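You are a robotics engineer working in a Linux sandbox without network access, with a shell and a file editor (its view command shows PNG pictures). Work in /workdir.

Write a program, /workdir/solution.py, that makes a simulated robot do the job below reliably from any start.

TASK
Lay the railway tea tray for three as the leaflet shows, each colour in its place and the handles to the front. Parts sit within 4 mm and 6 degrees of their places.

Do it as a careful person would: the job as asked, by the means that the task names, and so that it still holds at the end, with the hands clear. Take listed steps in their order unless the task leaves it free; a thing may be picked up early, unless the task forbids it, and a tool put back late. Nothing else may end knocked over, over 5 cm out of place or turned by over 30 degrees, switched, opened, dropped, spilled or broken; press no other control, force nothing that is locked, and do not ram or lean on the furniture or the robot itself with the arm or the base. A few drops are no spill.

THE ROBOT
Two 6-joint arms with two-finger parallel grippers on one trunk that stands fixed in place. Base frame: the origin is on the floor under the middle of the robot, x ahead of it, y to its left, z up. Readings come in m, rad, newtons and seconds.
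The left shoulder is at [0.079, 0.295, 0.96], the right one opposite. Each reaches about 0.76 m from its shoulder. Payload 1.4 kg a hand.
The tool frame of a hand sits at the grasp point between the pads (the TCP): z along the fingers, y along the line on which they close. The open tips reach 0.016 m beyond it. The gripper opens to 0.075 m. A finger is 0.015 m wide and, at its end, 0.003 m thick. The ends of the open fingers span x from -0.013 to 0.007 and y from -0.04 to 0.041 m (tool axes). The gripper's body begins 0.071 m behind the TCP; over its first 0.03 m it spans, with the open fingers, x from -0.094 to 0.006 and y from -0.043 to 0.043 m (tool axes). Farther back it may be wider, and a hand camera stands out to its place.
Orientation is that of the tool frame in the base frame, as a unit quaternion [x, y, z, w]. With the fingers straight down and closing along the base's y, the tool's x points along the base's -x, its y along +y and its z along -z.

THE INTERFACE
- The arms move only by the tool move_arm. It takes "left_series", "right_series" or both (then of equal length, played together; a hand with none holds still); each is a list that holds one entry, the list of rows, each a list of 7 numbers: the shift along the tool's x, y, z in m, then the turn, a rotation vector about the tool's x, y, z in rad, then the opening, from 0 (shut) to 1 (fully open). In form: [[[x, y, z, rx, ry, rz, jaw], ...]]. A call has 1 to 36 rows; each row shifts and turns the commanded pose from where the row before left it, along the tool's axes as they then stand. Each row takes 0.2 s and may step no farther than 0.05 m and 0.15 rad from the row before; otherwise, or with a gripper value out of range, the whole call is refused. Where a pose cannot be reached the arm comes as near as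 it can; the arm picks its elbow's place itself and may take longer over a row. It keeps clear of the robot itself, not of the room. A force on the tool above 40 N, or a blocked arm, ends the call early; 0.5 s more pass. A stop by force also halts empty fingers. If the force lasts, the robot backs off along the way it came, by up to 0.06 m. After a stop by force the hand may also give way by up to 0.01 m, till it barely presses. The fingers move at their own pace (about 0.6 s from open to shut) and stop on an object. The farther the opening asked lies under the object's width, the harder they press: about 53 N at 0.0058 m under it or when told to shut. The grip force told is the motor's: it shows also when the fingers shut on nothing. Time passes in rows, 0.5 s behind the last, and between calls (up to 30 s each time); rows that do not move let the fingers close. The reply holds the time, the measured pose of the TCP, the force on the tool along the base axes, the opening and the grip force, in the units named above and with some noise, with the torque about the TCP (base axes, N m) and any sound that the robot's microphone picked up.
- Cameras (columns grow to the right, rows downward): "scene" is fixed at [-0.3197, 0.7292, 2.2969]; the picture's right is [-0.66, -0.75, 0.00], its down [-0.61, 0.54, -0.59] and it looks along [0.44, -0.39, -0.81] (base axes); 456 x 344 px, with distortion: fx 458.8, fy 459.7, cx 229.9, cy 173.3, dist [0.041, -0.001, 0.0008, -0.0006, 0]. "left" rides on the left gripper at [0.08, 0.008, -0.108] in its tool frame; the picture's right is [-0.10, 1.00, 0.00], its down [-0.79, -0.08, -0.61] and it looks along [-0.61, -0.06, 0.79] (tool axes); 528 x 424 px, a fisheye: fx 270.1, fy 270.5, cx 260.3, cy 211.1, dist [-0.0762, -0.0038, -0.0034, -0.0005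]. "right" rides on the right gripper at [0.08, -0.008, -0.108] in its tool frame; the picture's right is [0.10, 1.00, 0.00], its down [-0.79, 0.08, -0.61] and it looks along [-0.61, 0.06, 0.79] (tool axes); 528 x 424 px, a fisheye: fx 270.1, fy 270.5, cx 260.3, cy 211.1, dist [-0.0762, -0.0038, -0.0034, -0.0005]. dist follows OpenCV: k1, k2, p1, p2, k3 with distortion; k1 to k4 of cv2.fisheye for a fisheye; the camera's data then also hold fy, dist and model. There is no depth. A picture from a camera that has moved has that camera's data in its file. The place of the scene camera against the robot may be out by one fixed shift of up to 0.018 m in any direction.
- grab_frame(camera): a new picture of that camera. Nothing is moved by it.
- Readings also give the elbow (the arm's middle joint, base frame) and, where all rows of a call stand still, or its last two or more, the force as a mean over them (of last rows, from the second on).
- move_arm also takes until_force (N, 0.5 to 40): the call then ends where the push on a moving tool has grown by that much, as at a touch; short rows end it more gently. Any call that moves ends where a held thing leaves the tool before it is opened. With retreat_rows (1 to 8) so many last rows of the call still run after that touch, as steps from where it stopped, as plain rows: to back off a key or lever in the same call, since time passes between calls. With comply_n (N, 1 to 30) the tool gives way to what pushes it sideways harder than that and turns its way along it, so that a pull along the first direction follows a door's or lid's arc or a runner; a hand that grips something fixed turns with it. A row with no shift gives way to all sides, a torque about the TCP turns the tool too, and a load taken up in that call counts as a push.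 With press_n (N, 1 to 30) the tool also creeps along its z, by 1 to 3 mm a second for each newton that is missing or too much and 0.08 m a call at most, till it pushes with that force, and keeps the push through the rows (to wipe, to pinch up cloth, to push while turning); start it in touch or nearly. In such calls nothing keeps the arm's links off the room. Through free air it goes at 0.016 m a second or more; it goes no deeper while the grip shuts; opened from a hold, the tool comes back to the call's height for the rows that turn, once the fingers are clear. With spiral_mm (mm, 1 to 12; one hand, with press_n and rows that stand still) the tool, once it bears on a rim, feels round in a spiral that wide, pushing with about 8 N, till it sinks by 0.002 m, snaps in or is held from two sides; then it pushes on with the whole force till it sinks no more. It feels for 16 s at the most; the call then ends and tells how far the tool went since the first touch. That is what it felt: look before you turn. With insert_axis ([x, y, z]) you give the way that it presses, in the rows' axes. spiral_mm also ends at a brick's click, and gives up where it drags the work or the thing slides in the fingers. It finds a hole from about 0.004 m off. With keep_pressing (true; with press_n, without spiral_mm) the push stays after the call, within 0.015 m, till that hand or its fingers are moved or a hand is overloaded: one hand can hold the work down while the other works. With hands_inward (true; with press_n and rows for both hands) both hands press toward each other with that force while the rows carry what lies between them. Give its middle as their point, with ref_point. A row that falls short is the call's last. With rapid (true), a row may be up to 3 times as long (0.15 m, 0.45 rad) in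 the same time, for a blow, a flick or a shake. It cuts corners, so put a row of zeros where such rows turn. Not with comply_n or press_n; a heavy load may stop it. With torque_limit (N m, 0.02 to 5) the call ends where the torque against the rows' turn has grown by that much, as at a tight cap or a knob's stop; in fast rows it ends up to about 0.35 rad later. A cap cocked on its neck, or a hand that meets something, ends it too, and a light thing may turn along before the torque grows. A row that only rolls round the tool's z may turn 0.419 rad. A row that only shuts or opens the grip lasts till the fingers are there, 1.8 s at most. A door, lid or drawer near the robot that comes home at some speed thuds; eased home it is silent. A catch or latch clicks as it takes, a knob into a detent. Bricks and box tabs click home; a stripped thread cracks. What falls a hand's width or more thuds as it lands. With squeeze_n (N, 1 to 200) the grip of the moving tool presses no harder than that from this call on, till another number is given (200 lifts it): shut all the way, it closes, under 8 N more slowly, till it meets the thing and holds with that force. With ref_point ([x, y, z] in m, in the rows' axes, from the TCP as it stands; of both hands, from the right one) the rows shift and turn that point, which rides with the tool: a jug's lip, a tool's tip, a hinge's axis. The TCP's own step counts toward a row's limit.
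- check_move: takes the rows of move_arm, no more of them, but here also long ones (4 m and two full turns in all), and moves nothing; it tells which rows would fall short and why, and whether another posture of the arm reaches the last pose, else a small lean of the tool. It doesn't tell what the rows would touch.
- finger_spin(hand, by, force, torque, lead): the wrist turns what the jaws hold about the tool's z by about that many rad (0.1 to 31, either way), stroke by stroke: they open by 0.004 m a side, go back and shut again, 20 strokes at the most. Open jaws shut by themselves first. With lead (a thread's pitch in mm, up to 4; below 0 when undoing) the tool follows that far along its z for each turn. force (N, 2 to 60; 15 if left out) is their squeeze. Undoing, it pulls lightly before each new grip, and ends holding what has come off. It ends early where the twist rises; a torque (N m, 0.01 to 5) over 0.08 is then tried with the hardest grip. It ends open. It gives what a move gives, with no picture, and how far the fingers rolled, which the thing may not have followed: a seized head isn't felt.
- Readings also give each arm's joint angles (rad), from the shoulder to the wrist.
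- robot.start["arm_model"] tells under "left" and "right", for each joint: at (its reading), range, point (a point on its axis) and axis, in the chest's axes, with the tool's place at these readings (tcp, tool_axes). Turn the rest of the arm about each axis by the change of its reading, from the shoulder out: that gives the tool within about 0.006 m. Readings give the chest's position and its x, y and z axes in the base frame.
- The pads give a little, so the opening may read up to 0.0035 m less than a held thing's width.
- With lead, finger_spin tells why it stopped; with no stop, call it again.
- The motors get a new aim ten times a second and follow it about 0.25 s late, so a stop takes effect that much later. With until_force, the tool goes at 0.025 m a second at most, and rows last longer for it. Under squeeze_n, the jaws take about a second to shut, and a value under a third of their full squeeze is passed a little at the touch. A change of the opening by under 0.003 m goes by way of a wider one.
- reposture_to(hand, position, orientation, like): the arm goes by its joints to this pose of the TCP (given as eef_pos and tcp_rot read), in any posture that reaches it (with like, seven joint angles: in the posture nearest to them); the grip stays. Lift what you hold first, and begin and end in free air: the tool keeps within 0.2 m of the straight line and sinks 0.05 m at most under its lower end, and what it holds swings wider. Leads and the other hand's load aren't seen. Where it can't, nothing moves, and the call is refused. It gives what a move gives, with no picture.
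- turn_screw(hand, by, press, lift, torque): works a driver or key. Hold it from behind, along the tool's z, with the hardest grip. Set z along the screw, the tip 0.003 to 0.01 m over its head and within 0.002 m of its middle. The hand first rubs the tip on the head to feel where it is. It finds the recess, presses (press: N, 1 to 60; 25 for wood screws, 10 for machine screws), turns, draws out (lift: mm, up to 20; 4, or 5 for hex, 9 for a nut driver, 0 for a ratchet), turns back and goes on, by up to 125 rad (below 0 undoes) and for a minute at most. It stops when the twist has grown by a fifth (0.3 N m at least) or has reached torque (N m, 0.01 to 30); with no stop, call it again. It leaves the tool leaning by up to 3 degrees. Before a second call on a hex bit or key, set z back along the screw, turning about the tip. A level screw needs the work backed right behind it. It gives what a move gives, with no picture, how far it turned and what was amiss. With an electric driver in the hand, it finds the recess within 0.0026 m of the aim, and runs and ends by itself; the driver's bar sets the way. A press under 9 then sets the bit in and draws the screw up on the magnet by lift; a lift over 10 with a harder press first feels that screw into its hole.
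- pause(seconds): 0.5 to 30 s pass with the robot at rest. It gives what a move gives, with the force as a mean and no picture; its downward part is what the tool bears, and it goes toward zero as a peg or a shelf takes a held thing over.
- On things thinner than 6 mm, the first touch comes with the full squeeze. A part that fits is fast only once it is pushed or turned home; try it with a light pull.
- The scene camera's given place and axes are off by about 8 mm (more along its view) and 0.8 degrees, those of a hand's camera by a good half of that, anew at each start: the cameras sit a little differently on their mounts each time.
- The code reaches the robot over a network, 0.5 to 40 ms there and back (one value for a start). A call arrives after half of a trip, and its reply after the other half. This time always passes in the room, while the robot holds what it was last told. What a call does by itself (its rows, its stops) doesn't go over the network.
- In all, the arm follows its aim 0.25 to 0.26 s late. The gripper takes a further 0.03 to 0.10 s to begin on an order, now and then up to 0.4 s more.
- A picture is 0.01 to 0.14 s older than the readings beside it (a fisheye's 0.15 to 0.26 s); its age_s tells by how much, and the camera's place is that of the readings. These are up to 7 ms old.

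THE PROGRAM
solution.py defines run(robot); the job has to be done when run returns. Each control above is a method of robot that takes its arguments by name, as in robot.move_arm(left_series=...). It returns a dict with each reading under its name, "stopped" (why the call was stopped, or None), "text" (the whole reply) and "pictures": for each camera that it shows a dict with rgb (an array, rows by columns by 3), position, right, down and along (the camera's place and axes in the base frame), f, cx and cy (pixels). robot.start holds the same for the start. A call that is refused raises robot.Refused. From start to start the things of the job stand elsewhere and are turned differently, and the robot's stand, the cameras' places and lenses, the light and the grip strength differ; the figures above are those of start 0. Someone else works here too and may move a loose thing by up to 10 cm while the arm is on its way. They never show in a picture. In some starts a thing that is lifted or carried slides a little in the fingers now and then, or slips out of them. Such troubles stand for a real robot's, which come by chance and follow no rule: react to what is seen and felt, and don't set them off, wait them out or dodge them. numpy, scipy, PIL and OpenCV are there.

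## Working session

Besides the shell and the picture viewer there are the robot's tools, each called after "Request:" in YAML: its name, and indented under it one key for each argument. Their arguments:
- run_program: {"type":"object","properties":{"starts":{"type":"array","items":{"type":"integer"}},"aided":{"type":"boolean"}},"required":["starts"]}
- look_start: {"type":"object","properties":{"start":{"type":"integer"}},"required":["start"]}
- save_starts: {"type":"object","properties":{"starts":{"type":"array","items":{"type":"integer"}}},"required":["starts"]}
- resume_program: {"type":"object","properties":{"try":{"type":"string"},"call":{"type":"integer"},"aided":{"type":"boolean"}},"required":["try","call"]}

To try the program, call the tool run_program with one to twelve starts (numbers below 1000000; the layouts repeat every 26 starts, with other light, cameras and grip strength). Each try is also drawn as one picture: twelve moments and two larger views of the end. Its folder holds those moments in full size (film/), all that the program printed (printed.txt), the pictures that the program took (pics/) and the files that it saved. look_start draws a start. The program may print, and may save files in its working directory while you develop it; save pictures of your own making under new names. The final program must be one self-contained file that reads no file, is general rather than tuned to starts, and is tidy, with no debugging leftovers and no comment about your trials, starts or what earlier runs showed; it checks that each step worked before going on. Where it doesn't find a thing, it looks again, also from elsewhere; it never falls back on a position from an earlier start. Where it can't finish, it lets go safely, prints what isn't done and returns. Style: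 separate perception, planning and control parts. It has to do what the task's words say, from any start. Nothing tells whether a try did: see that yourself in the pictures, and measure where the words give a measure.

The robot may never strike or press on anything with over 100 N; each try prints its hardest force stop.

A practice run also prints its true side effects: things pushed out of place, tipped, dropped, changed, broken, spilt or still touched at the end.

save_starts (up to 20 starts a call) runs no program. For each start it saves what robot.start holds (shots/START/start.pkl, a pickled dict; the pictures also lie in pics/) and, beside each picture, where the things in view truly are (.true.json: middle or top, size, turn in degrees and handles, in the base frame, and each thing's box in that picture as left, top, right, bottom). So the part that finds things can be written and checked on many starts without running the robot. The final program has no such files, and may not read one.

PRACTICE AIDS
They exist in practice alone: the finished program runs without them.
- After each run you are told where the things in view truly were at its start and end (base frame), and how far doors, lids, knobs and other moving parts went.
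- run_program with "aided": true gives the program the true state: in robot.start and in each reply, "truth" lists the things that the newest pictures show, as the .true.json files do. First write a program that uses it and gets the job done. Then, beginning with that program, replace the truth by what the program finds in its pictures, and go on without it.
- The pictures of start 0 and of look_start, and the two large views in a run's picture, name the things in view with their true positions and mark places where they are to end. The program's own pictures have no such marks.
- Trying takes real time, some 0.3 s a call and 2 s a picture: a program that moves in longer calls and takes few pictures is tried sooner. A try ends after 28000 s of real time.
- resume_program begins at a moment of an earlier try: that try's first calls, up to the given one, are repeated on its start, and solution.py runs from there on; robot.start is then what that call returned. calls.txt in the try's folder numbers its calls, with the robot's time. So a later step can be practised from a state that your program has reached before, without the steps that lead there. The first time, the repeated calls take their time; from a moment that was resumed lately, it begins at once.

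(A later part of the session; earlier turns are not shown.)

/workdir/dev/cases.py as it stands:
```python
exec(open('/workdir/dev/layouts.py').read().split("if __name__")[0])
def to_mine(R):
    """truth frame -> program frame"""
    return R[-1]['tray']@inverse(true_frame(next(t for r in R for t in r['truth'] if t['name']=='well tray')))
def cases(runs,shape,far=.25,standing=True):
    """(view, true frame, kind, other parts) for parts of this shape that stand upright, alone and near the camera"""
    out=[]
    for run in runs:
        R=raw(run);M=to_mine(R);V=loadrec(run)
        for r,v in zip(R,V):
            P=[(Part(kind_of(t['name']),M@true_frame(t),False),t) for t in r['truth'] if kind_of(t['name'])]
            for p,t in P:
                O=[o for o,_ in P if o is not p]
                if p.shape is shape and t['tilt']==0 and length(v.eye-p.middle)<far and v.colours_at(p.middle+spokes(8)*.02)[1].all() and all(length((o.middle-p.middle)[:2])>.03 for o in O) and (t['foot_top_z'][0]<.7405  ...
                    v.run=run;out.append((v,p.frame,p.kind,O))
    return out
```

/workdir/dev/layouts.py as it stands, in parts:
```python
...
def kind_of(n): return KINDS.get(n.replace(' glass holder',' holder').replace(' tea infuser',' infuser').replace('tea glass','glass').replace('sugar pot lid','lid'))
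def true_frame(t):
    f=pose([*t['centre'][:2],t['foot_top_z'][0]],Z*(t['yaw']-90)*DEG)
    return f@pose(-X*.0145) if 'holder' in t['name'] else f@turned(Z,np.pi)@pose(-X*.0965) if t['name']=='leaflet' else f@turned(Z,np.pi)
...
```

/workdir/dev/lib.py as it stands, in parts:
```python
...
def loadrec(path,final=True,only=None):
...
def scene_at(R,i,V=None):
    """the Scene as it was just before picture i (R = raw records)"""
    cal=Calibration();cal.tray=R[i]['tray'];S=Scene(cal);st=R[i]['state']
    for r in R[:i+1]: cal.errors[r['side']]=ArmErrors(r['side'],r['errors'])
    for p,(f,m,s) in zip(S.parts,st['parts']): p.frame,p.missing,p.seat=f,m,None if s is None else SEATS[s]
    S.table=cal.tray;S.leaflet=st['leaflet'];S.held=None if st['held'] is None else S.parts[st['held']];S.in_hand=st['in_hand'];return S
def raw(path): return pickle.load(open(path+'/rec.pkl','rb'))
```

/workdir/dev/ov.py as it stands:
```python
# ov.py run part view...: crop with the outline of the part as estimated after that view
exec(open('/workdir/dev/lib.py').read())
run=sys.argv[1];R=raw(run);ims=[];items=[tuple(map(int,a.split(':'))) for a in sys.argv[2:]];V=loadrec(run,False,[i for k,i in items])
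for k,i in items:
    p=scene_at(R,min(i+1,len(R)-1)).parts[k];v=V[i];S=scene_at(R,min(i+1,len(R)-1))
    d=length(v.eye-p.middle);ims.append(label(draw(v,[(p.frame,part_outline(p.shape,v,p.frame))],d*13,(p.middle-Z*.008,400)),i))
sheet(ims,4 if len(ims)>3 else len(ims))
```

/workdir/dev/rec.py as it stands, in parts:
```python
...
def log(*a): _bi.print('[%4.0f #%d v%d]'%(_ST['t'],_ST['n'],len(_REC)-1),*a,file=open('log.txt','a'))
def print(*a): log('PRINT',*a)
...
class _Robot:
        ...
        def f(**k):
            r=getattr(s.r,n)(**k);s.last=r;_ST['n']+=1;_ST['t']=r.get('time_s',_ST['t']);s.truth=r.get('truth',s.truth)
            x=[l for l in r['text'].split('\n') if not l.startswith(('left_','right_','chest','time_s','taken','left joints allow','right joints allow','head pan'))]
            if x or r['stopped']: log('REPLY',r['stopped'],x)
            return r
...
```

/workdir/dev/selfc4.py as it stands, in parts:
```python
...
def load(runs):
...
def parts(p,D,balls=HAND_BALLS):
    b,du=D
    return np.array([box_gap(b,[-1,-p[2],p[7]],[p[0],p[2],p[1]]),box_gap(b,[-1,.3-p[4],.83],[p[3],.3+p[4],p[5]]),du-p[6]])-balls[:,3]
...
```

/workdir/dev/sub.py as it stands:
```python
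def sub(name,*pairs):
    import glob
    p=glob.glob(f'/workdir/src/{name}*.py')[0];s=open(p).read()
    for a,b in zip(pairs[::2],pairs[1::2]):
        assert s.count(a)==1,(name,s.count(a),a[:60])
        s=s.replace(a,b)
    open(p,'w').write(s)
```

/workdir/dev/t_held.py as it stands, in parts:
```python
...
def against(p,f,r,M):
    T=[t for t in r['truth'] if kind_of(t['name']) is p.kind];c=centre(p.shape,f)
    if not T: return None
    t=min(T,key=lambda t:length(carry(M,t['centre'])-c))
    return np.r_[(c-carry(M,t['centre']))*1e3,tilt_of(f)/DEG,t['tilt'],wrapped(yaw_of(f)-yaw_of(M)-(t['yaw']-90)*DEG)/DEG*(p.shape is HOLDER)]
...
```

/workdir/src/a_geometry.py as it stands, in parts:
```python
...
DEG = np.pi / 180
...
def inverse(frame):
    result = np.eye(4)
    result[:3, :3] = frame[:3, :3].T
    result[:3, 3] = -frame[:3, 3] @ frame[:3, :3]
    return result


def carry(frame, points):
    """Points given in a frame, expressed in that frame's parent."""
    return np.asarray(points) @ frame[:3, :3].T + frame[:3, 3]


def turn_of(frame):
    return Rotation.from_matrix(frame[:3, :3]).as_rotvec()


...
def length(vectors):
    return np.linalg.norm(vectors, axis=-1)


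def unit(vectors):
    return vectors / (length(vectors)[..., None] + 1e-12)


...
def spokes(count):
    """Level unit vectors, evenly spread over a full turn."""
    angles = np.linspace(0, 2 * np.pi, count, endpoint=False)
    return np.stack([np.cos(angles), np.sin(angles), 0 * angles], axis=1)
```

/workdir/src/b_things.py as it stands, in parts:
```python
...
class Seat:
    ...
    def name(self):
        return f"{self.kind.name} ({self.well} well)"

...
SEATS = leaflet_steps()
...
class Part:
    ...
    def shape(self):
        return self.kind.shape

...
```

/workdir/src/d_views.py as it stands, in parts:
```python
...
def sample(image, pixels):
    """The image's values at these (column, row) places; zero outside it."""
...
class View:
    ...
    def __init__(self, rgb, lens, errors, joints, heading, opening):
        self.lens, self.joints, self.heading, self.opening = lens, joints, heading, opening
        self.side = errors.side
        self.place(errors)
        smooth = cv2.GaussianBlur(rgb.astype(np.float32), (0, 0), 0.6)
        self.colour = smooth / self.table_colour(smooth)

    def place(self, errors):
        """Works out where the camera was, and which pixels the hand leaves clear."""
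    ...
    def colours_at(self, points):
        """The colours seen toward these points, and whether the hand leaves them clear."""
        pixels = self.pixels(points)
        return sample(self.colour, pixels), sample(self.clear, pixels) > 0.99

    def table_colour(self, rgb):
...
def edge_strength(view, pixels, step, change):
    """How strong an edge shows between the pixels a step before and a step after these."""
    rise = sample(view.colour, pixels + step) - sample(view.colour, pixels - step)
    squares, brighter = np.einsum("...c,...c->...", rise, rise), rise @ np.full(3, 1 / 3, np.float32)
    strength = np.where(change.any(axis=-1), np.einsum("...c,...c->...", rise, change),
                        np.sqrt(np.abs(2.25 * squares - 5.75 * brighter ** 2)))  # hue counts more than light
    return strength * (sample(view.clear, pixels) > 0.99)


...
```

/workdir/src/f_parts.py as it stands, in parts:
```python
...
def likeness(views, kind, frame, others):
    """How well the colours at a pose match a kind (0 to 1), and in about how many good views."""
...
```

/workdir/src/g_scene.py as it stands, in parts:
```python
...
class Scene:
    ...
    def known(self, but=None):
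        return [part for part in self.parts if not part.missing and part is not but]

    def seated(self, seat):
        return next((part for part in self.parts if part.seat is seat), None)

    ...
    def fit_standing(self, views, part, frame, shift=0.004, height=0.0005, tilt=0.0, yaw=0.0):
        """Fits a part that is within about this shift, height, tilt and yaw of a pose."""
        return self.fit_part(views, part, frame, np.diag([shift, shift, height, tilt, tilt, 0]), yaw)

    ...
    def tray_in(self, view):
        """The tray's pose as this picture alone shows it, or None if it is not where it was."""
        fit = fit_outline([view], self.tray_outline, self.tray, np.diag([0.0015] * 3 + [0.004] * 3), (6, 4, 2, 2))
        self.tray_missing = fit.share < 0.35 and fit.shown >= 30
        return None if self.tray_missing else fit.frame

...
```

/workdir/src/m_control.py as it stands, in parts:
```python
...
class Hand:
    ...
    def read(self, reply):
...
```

View /workdir/view/a.png

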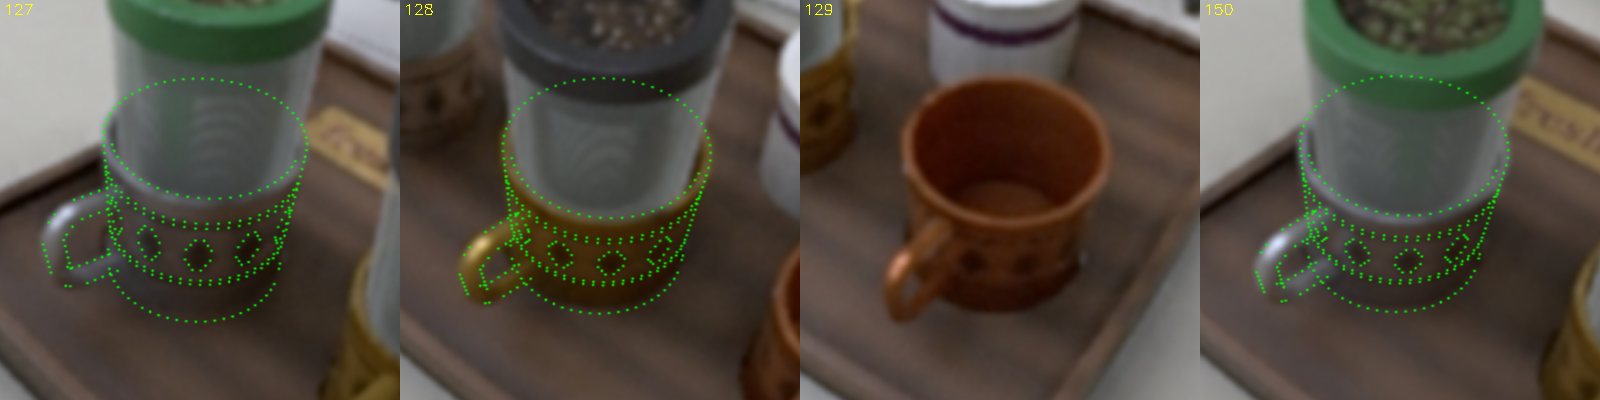

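```bash
cd /workdir && cat > dev/t_seat.py <<'E'
# share of fits at seats: present vs absent
exec(open('/workdir/dev/cases.py').read())
res={}
mode=sys.argv[1]
for run in sys.argv[2:]:
    R=raw(run);M=to_mine(R);idx=[i for i,r in enumerate(R) if r['state'] and r['state']['held'] is None and i>22 and any(t['name']=='well tray' for t in r['truth'])];V=loadrec(run,False,idx)
    for i in idx:
        v=V[i];S=scene_at(R,i);P=[Part(kind_of(t['name']),M@true_frame(t),False) for t in R[i]['truth'] if kind_of(t['name'])];tray=None
        for seat in SEATS:
            g=S.tray@seat.frame;mid=carry(g,Z*seat.kind.shape.height*.7)
            if length(v.eye-mid)>.3 or not v.colours_at(mid+spokes(8)*.02)[1].all() or unit(mid-v.eye)@v.camera[:3,2]<.85: continue
            if seat.below and not S.seated(seat.below): continue
            there=any(p.kind is seat.kind and length((p.frame-g)[:3,3])<.008 for p in P)
            part=S.seated(seat) or min((p for p in S.parts if p.kind is seat.kind and not p.seat),key=lambda p:9 if p.frame is None else length((p.frame-g)[:3,3]))
            if part.seat and not there: part.missing=True
            if tray is None:
                tray=S.tray_in(v);v.plain=v.colour
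                if mode=='g': v.colour=2*np.sqrt(v.colour+.05)
                if mode=='l': v.colour=np.log(v.colour+.15)
                v.edge=v.colour
            if tray is None: continue
            v.colour=v.edge;f=S.fit_standing([v],part,tray@seat.frame,.0015,.0015,.02,np.pi);v.colour=v.plain
            cov=any(s.below is seat and S.seated(s) for s in SEATS)
            res.setdefault((seat.kind.name.split()[-1],there,cov),[]).append((f.share,likeness([v],seat.kind,f.frame,S.known(but=part))[0]))
for k,v in sorted(res.items()): v=np.array(v);print(k,len(v),'share',np.percentile(v[:,0],[0,20,50,80,100]),'like',np.percentile(v[:,1],[0,50,100]))
E
for m in p g; do (python dev/t_seat.py $m runs/016_start{0,4,10,20} > /tmp/ts_$m.txt 2>&1 &) ; done; sleep 1; python dev/t_seat.py l runs/016_start{0,4,10,20}; echo; cat /tmp/ts_g.txt; echo; cat /tmp/ts_p.txt
```

```text
('glass', False, False) 15 share [0.14 0.22 0.3  0.36 0.51] like [0.04 0.17 0.44]
('glass', True, False) 24 share [0.56 0.74 0.79 0.87 0.95] like [0.18 0.5  0.69]
('glass', True, True) 20 share [0.67 0.75 0.85 0.89 0.96] like [0.25 0.5  0.5 ]
('holder', False, False) 19 share [0.09 0.12 0.15 0.19 0.26] like [0.01 0.01 0.46]
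('holder', True, False) 35 share [0.44 0.64 0.7  0.77 0.83] like [0.1  0.9  0.99]
('holder', True, True) 31 share [0.31 0.39 0.56 0.66 0.75] like [0.31 0.5  0.5 ]
('infuser', False, False) 5 share [0.16 0.24 0.27 0.29 0.38] like [0.02 0.06 0.5 ]
('infuser', True, False) 32 share [0.61 0.71 0.78 0.82 0.86] like [0.46 0.99 0.99]
('lid', False, False) 18 share [0.38 0.41 0.46 0.56 0.63] like [0.01 0.05 0.06]
('lid', True, False) 17 share [0.56 0.64 0.71 0.77 0.91] like [0.65 0.98 0.99]
('pot', False, False) 1 share [0.13 0.13 0.13 0.13 0.13] like [0.03 0.03 0.03]
('pot', True, False) 8 share [0.48 0.58 0.66 0.71 0.76] like [0.21 0.4  0.66]
('pot', True, True) 21 share [0.49 0.54 0.66 0.77 0.87] like [0.17 0.25 0.62]

('glass', False, False) 15 share [0.09 0.21 0.27 0.34 0.51] like [0.04 0.17 0.43]
('glass', True, False) 24 share [0.42 0.69 0.79 0.86 0.96] like [0.2  0.5  0.69]
('glass', True, True) 20 share [0.69 0.78 0.86 0.9  0.96] like [0.25 0.5  0.5 ]
('holder', False, False) 19 share [0.09 0.11 0.12 0.17 0.26] like [0.01 0.01 0.46]
('holder', True, False) 35 share [0.43 0.63 0.7  0.77 0.84] like [0.1  0.9  0.99]
('holder', True, True) 31 share [0.26 0.37 0.54 0.65 0.75] like [0.31 0.5  0.5 ]
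('infuser', False, False) 5 share [0.13 0.22 0.24 0.3  0.38] like [0.02 0.06 0.5 ]
('infuser', True, False) 32 share [0.62 0.7  0.78 0.83 0.87] like [0.46 0.99 0.99]
('lid', False, False) 18 share [0.37 0.4  0.43 0.53 0.62] like [0.01 0.05 0.06]
('lid', True, False) 17 share [0.64 0.7  0.77 0.89 0.92] like [0.65 0.98 0.99]
('pot', False, False) 1 share [0.08 0.08 0.08 0.08 0.08] like [0.03 0.03 0.03]
('pot', True, False) 8 share [0.65 0.67 0.68 0.78 0.79] like [0.21 0.41 0.66]
('pot', True, True) 21 share [0.47 0.62 0.71 0.78 0.87] like [0.17 0.28 0.51]

('glass', False, False) 15 share [0.05 0.16 0.24 0.3  0.44] like [0.03 0.17 0.43]
('glass', True, False) 24 share [0.42 0.68 0.77 0.86 0.96] like [0.2  0.5  0.67]
('glass', True, True) 20 share [0.72 0.79 0.87 0.93 0.95] like [0.5 0.5 0.5]
('holder', False, False) 19 share [0.06 0.07 0.08 0.14 0.28] like [0.01 0.01 0.44]
('holder', True, False) 35 share [0.36 0.54 0.63 0.71 0.79] like [0.1  0.9  0.99]
('holder', True, True) 31 share [0.23 0.27 0.36 0.48 0.55] like [0.31 0.5  0.5 ]
('infuser', False, False) 5 share [0.13 0.16 0.18 0.25 0.32] like [0.02 0.06 0.5 ]
('infuser', True, False) 32 share [0.57 0.66 0.76 0.81 0.94] like [0.49 0.99 0.99]
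('lid', False, False) 18 share [0.34 0.36 0.4  0.41 0.56] like [0.01 0.05 0.06]
('lid', True, False) 17 share [0.67 0.77 0.83 0.93 0.96] like [0.65 0.98 0.99]
('pot', False, False) 1 share [0.06 0.06 0.06 0.06 0.06] like [0.03 0.03 0.03]
('pot', True, False) 8 share [0.66 0.68 0.75 0.81 0.84] like [0.22 0.41 0.66]
('pot', True, True) 21 share [0.53 0.67 0.7  0.79 0.89] like [0.17 0.25 0.6 ]
```

```bash
cd /workdir && python - <<'E'
exec(open('/workdir/dev/sub.py').read())
sub('d_','''        self.colour = smooth / self.table_colour(smooth)
''','''        self.colour = smooth / self.table_colour(smooth)
        self.gain = cv2.GaussianBlur(self.colour.mean(axis=-1), (0, 0), 5).clip(0.25, 1) ** -0.5  # for edges in shade
''','''    return strength * (sample(view.clear, pixels) > 0.99)
''','''    return strength * sample(view.gain, pixels) * (sample(view.clear, pixels) > 0.99)
''')
E
(python dev/t_held.py runs/016_start0 runs/016_start20 > /tmp/th.txt 2>&1 &); python dev/t_seat.py p runs/016_start{0,4,10,20}; cat /tmp/th.txt; python - <<'E'
import pickle
R=pickle.load(open('/workdir/runs/016_start4/rec.pkl','rb'))
for i in (115,116,117,118,119,125):
    print(i,R[i]['t'],[{k:t[k] for k in t if k not in('box','name')} for t in R[i]['truth'] if t['name']=='tea glass' and t['centre'][1]<-.2])
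E
```

```text
('glass', False, False) 15 share [0.08 0.18 0.26 0.35 0.47] like [0.04 0.17 0.43]
('glass', True, False) 24 share [0.59 0.71 0.8  0.86 0.96] like [0.2  0.5  0.67]
('glass', True, True) 20 share [0.73 0.79 0.88 0.93 0.96] like [0.31 0.5  0.5 ]
('holder', False, False) 19 share [0.09 0.11 0.12 0.16 0.27] like [0.01 0.01 0.43]
('holder', True, False) 35 share [0.41 0.63 0.73 0.76 0.87] like [0.1  0.9  0.99]
('holder', True, True) 31 share [0.25 0.35 0.49 0.62 0.71] like [0.31 0.5  0.5 ]
('infuser', False, False) 5 share [0.13 0.22 0.25 0.29 0.38] like [0.02 0.06 0.5 ]
('infuser', True, False) 32 share [0.64 0.72 0.81 0.84 0.88] like [0.48 0.99 0.99]
('lid', False, False) 18 share [0.34 0.39 0.42 0.44 0.52] like [0.01 0.05 0.06]
('lid', True, False) 17 share [0.66 0.76 0.81 0.91 0.95] like [0.65 0.98 0.99]
('pot', False, False) 1 share [0.09 0.09 0.09 0.09 0.09] like [0.03 0.03 0.03]
('pot', True, False) 8 share [0.67 0.68 0.76 0.82 0.84] like [0.22 0.41 0.66]
('pot', True, True) 21 share [0.5  0.66 0.71 0.8  0.91] like [0.14 0.25 0.51]
_start0 33 sugar pot [-1.8  -1.21  2.67  0.81  1.    0.    0.75]
_start0 41 lid [-1.84  0.07  2.52  0.54  1.    0.    0.64]
_start0 66 brass holder [ 0.81  0.68 -3.01  1.36  3.   -0.23  0.75]
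_start0 103 glass [-2.67 -0.9   1.47  0.22  0.   -0.    0.82]
_start0 126 black infuser [-2.75 -1.02  0.92  0.07  0.   -0.    0.84]
_start0 127 black infuser [-2.85 -2.18  0.85  0.27  1.   -0.    0.79]
_start0 128 black infuser [-0.64 -4.2  -0.08  0.09  0.   -0.    0.76]
_start0 129 black infuser [-0.29 -3.79  0.15  0.16  1.   -0.    0.78]
_start0 130 black infuser [-1.16 -3.69 -0.17  0.4   1.   -0.    0.71]
   pot 5 [-1.42 -0.83  1.25  0.07  0.    0.8 ] [0.4  0.24 1.11 0.41 0.   0.03]
   lid 5 [-0.84  0.06  1.48 -0.19  0.    0.69] [0.59 0.25 0.6  0.55 0.   0.04]
   holder 23 [-0.36  0.23  0.35  0.07  0.04  0.79] [0.84 0.79 0.97 0.51 0.31 0.05]
   glass 15 [-0.8   0.72  0.73 -0.01  0.    0.88] [0.77 1.23 0.81 0.53 0.   0.07]
   infuser 19 [-0.88 -0.33  0.25  0.08  0.    0.82] [0.84 1.9  0.62 0.41 0.   0.05]
start20 29 sugar pot [-3.1  -1.8   2.33  0.93  1.   -0.    0.92]
start20 104 glass [0.54 2.86 0.8  1.25 2.   0.   0.9 ]
start20 114 glass [ 1.55 -2.3  -1.9   1.54  1.    0.    0.74]
   pot 5 [-1.47 -1.04  1.34 -0.06  0.    0.9 ] [1.05 0.44 0.91 0.21 0.   0.05]
   lid 9 [ 0.41 -0.13  0.01 -0.14  0.    0.74] [1.15 0.68 0.91 0.84 0.   0.13]
   holder 21 [-0.48  0.31  0.53  0.14  0.06  0.82] [0.98 1.32 0.89 0.25 0.36 0.09]
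   glass 15 [-0.87  0.49  0.48 -0.1   0.    0.81] [0.99 1.62 1.23 0.49 0.   0.09]
   infuser 19 [-0.7   0.26  0.09  0.12  0.    0.83] [0.51 1.03 0.51 0.3  0.   0.05]
115 545.2 [{'centre': [0.415, -0.264, 0.786], 'size': [0.056, 0.056, 0.092], 'yaw': 105.0, 'tilt': 0, 'foot_top_z': [0.74, 0.832]}]
116 557.2 [{'centre': [0.442, -0.335, 0.765], 'size': [0.056, 0.056, 0.092], 'yaw': 146.0, 'tilt': 87, 'foot_top_z': [0.734, 0.797]}]
117 561.8 [{'centre': [0.442, -0.335, 0.765], 'size': [0.056, 0.056, 0.092], 'yaw': 146.0, 'tilt': 87, 'foot_top_z': [0.734, 0.797]}]
118 565.9 [{'centre': [0.442, -0.335, 0.765], 'size': [0.056, 0.056, 0.092], 'yaw': 146.0, 'tilt': 87, 'foot_top_z': [0.734, 0.797]}]
119 571.9 [{'centre': [0.442, -0.335, 0.765], 'size': [0.056, 0.056, 0.092], 'yaw': 146.0, 'tilt': 87, 'foot_top_z': [0.734, 0.797]}]
125 590.3 [{'centre': [0.442, -0.335, 0.765], 'size': [0.056, 0.056, 0.092], 'yaw': 146.0, 'tilt': 87, 'foot_top_z': [0.734, 0.797]}]
```

```bash
cd /workdir && awk '/===== black/,/===== red/' runs/016_start0/log.txt | cut -c1-150 | head -14; grep -h "held" runs/016_*/log.txt | python -c "
import sys,re
for l in sys.stdin:
    if 'change' not in l: continue
    v=[float(x) for x in re.findall(r'-?\d+\.\d*',l.split('change')[1])]
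    if max(map(abs,v[:3]))>2.5 or v[-1]<.55: print(l.strip())"
```

```text
[ 577 #367 v122] ===== black infuser (middle well) right lean 62 cost 6.3 True [ 771.2 -375.1] [494.6 -48.3]
[ 587 #370 v123] aim [-0.9 -0.4  0.2] share 0.66 turn 0.0
[ 591 #373 v124] aim [-3.   0.6  1.4] share 0.73 turn -0.0
[ 596 #378 v125] aim [-1.  -0.5 -0.2] share 0.74 turn -0.0
[ 602 #383 v125] opening 57.3 [-0.2  0.  -1.4] [-0.5 -0.1 -1. ]
[ 602 #384 v126] held [51.6 -0.1 35.9] change [-0.2 -0.1  0.9] axis [0.  0.1] share 0.76
[ 605 #386 v127] held [51.5 -0.4 35.9] change [ 0.1 -0.3  0.1] axis [0.2 0.1] share 0.73
[ 610 #388 v128] held [51.6 -0.2 35.6] change [-0.3 -0.2  0.1] axis [-0. -0.] share 0.69
[ 611 #390 v129] held [51.4 -0.2 35.7] change [0.  0.1 0.1] axis [ 0.2 -0. ] share 0.68
[ 614 #392 v129] tray [ 0.3 -1.   0.4] hover [-0.2  0.2  0.1] settled [-0.2  0.2  0.1]
[ 619 #395 v130] held [51.7 -0.1 35.4] change [-0.3 -0.3 -0.1] axis [-0.1  0.5] share 0.57
[ 619 #395 v130] mid [-1.1 -0.2 -0.8] down [ 0.8  0.3 -0.2] [ 0.1 -0.1  1.1] seen [ 0.5 -0.1 -0.3] high -0.1
[ 622 #398 v131] review black infuser (middle well) [ 0.  -2.9] z -0.9 [ 0.  -0.5 -0. ] share 0.62/181 True
[ 624 #399 v131] ===== red infuser (right well) left lean 20 cost 2.8 False [379.8 288.5] [350.5  -8.7]
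[ 295 #186 v65] held [12.2  0.3 38. ] change [0.9 0.8 3.9] axis [-0.1 -0. ] share 0.90
[ 298 #188 v66] held [ 8.8  0.2 36.7] change [2.6 1.1 2.3] axis [-1.1 -0.8] share 0.73
[ 304 #190 v67] held [ 8.   0.3 31.1] change [-0.1  1.   5.7] axis [-0.2  2.5] share 0.85
[ 306 #192 v68] held [ 5.1  0.2 26.8] change [ 0.3 -1.7  4.8] axis [-0.3  3.3] share 0.79
[ 472 #296 v99] held [38.7 -0.1 68.3] change [ 0.7 -0.1  3.5] axis [0.1 0.1] share 0.84
[ 237 #153 v56] held [ 5.3  0.1 40.2] change [1.6 1.1 2.8] axis [-0.4 -0.2] share 0.74
[ 524 #349 v115] held [35.2 -0.1 53.7] change [1.  0.1 3.7] axis [ 0.2 -0. ] share 0.78
[ 583 #390 v125] held [35.4  0.  53.5] change [ 0.1 -0.1 -0.1] axis [0.2 0.3] share 0.54
[ 284 #174 v61] held [20.5  0.1 32.1] change [2.8 0.6 1.7] axis [-2.7 -1.3] share 0.77
[ 408 #252 v87] held [22.5 -0.1 35.9] change [-0.1 -0.1 -0. ] axis [0.5 0.4] share 0.53
[ 490 #307 v105] held [66.8  0.  47. ] change [-0.4  0.7 -0.3] axis [-0.2 -0.6] share 0.54
[ 521 #325 v110] held [72.6  0.3 28.5] change [0.4 0.3 3. ] axis [ 0.  -0.1] share 0.69
[ 147 #93 v36] held [-0.   0.  30.8] change [-0.   4.1 -0.4] axis [ 0.3 -1.8] share 0.56
[ 315 #199 v66] held [12.2 -0.3 37.3] change [1.1 0.4 2.7] axis [-0.1  0.1] share 0.89
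[ 774 #470 v167] held [53.7 -0.2 61.4] change [-0.7 -0.1 -5. ] axis [-0.2  0.1] share 0.90
[ 860 #528 v187] held [10.  -0.1 67.6] change [-0.3 -0.4  0.2] axis [0.2 0.4] share 0.50
[ 861 #530 v188] held [ 9.9  0.  67.7] change [ 0.   0.2 -0.1] axis [-0.3 -0.1] share 0.50
[ 869 #535 v189] held [12.6 -0.2 65.5] change [-1.8 -2.5  1.6] axis [0.9 1.5] share 0.51
```

```bash
cd /workdir && python - <<'E'
import sys
exec(open('/workdir/dev/t_held.py').read().split("if __name__")[0])
run='runs/016_start0';R=raw(run);M=to_mine(R);V=loadrec(run,False,range(126,133))
for i in range(126,132):
    S=scene_at(R,i+1);p=S.parts[9];t=[t['centre'] for t in R[i]['truth'] if 'black' in t['name']]
    print(i,t,against(p,p.frame,R[i],M),(S.tray_in(V[i])-S.tray)[:3,3]*1e3,turn_of(inverse(S.tray)@S.tray_in(V[i]))/DEG)
E
python dev/ov.py runs/016_start0 9:129 9:130 9:131 3:68
```

```text
126 [[0.767, -0.377, 0.774]] [-2.91 -1.01  0.9   0.06  0.   -0.  ] [0. 0. 0.] [0. 0. 0.]
127 [[0.745, -0.374, 0.916]] [-2.95 -2.17  0.84  0.26  1.   -0.  ] [0. 0. 0.] [0. 0. 0.]
128 [[0.496, -0.045, 0.927]] [-0.71 -4.3  -0.1   0.02  0.   -0.  ] [ 0.6  -0.6   0.38] [ 0.   -0.04 -0.05]
129 [[0.495, -0.046, 0.901]] [-0.38 -3.89  0.13  0.18  1.   -0.  ] [ 0.44 -0.94  0.39] [ 0.07 -0.13 -0.04]
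130 [[0.496, -0.047, 0.829]] [-1.24 -3.73 -0.21  0.37  1.   -0.  ] [-0.17 -0.33  0.03] [ 0.1  -0.05  0.  ]
131 [[0.494, -0.052, 0.828]] [ 0.02 -0.92  0.7   0.    0.    0.  ] [-0.54 -0.45  0.8 ] [ 0.1  -0.12  0.04]
```

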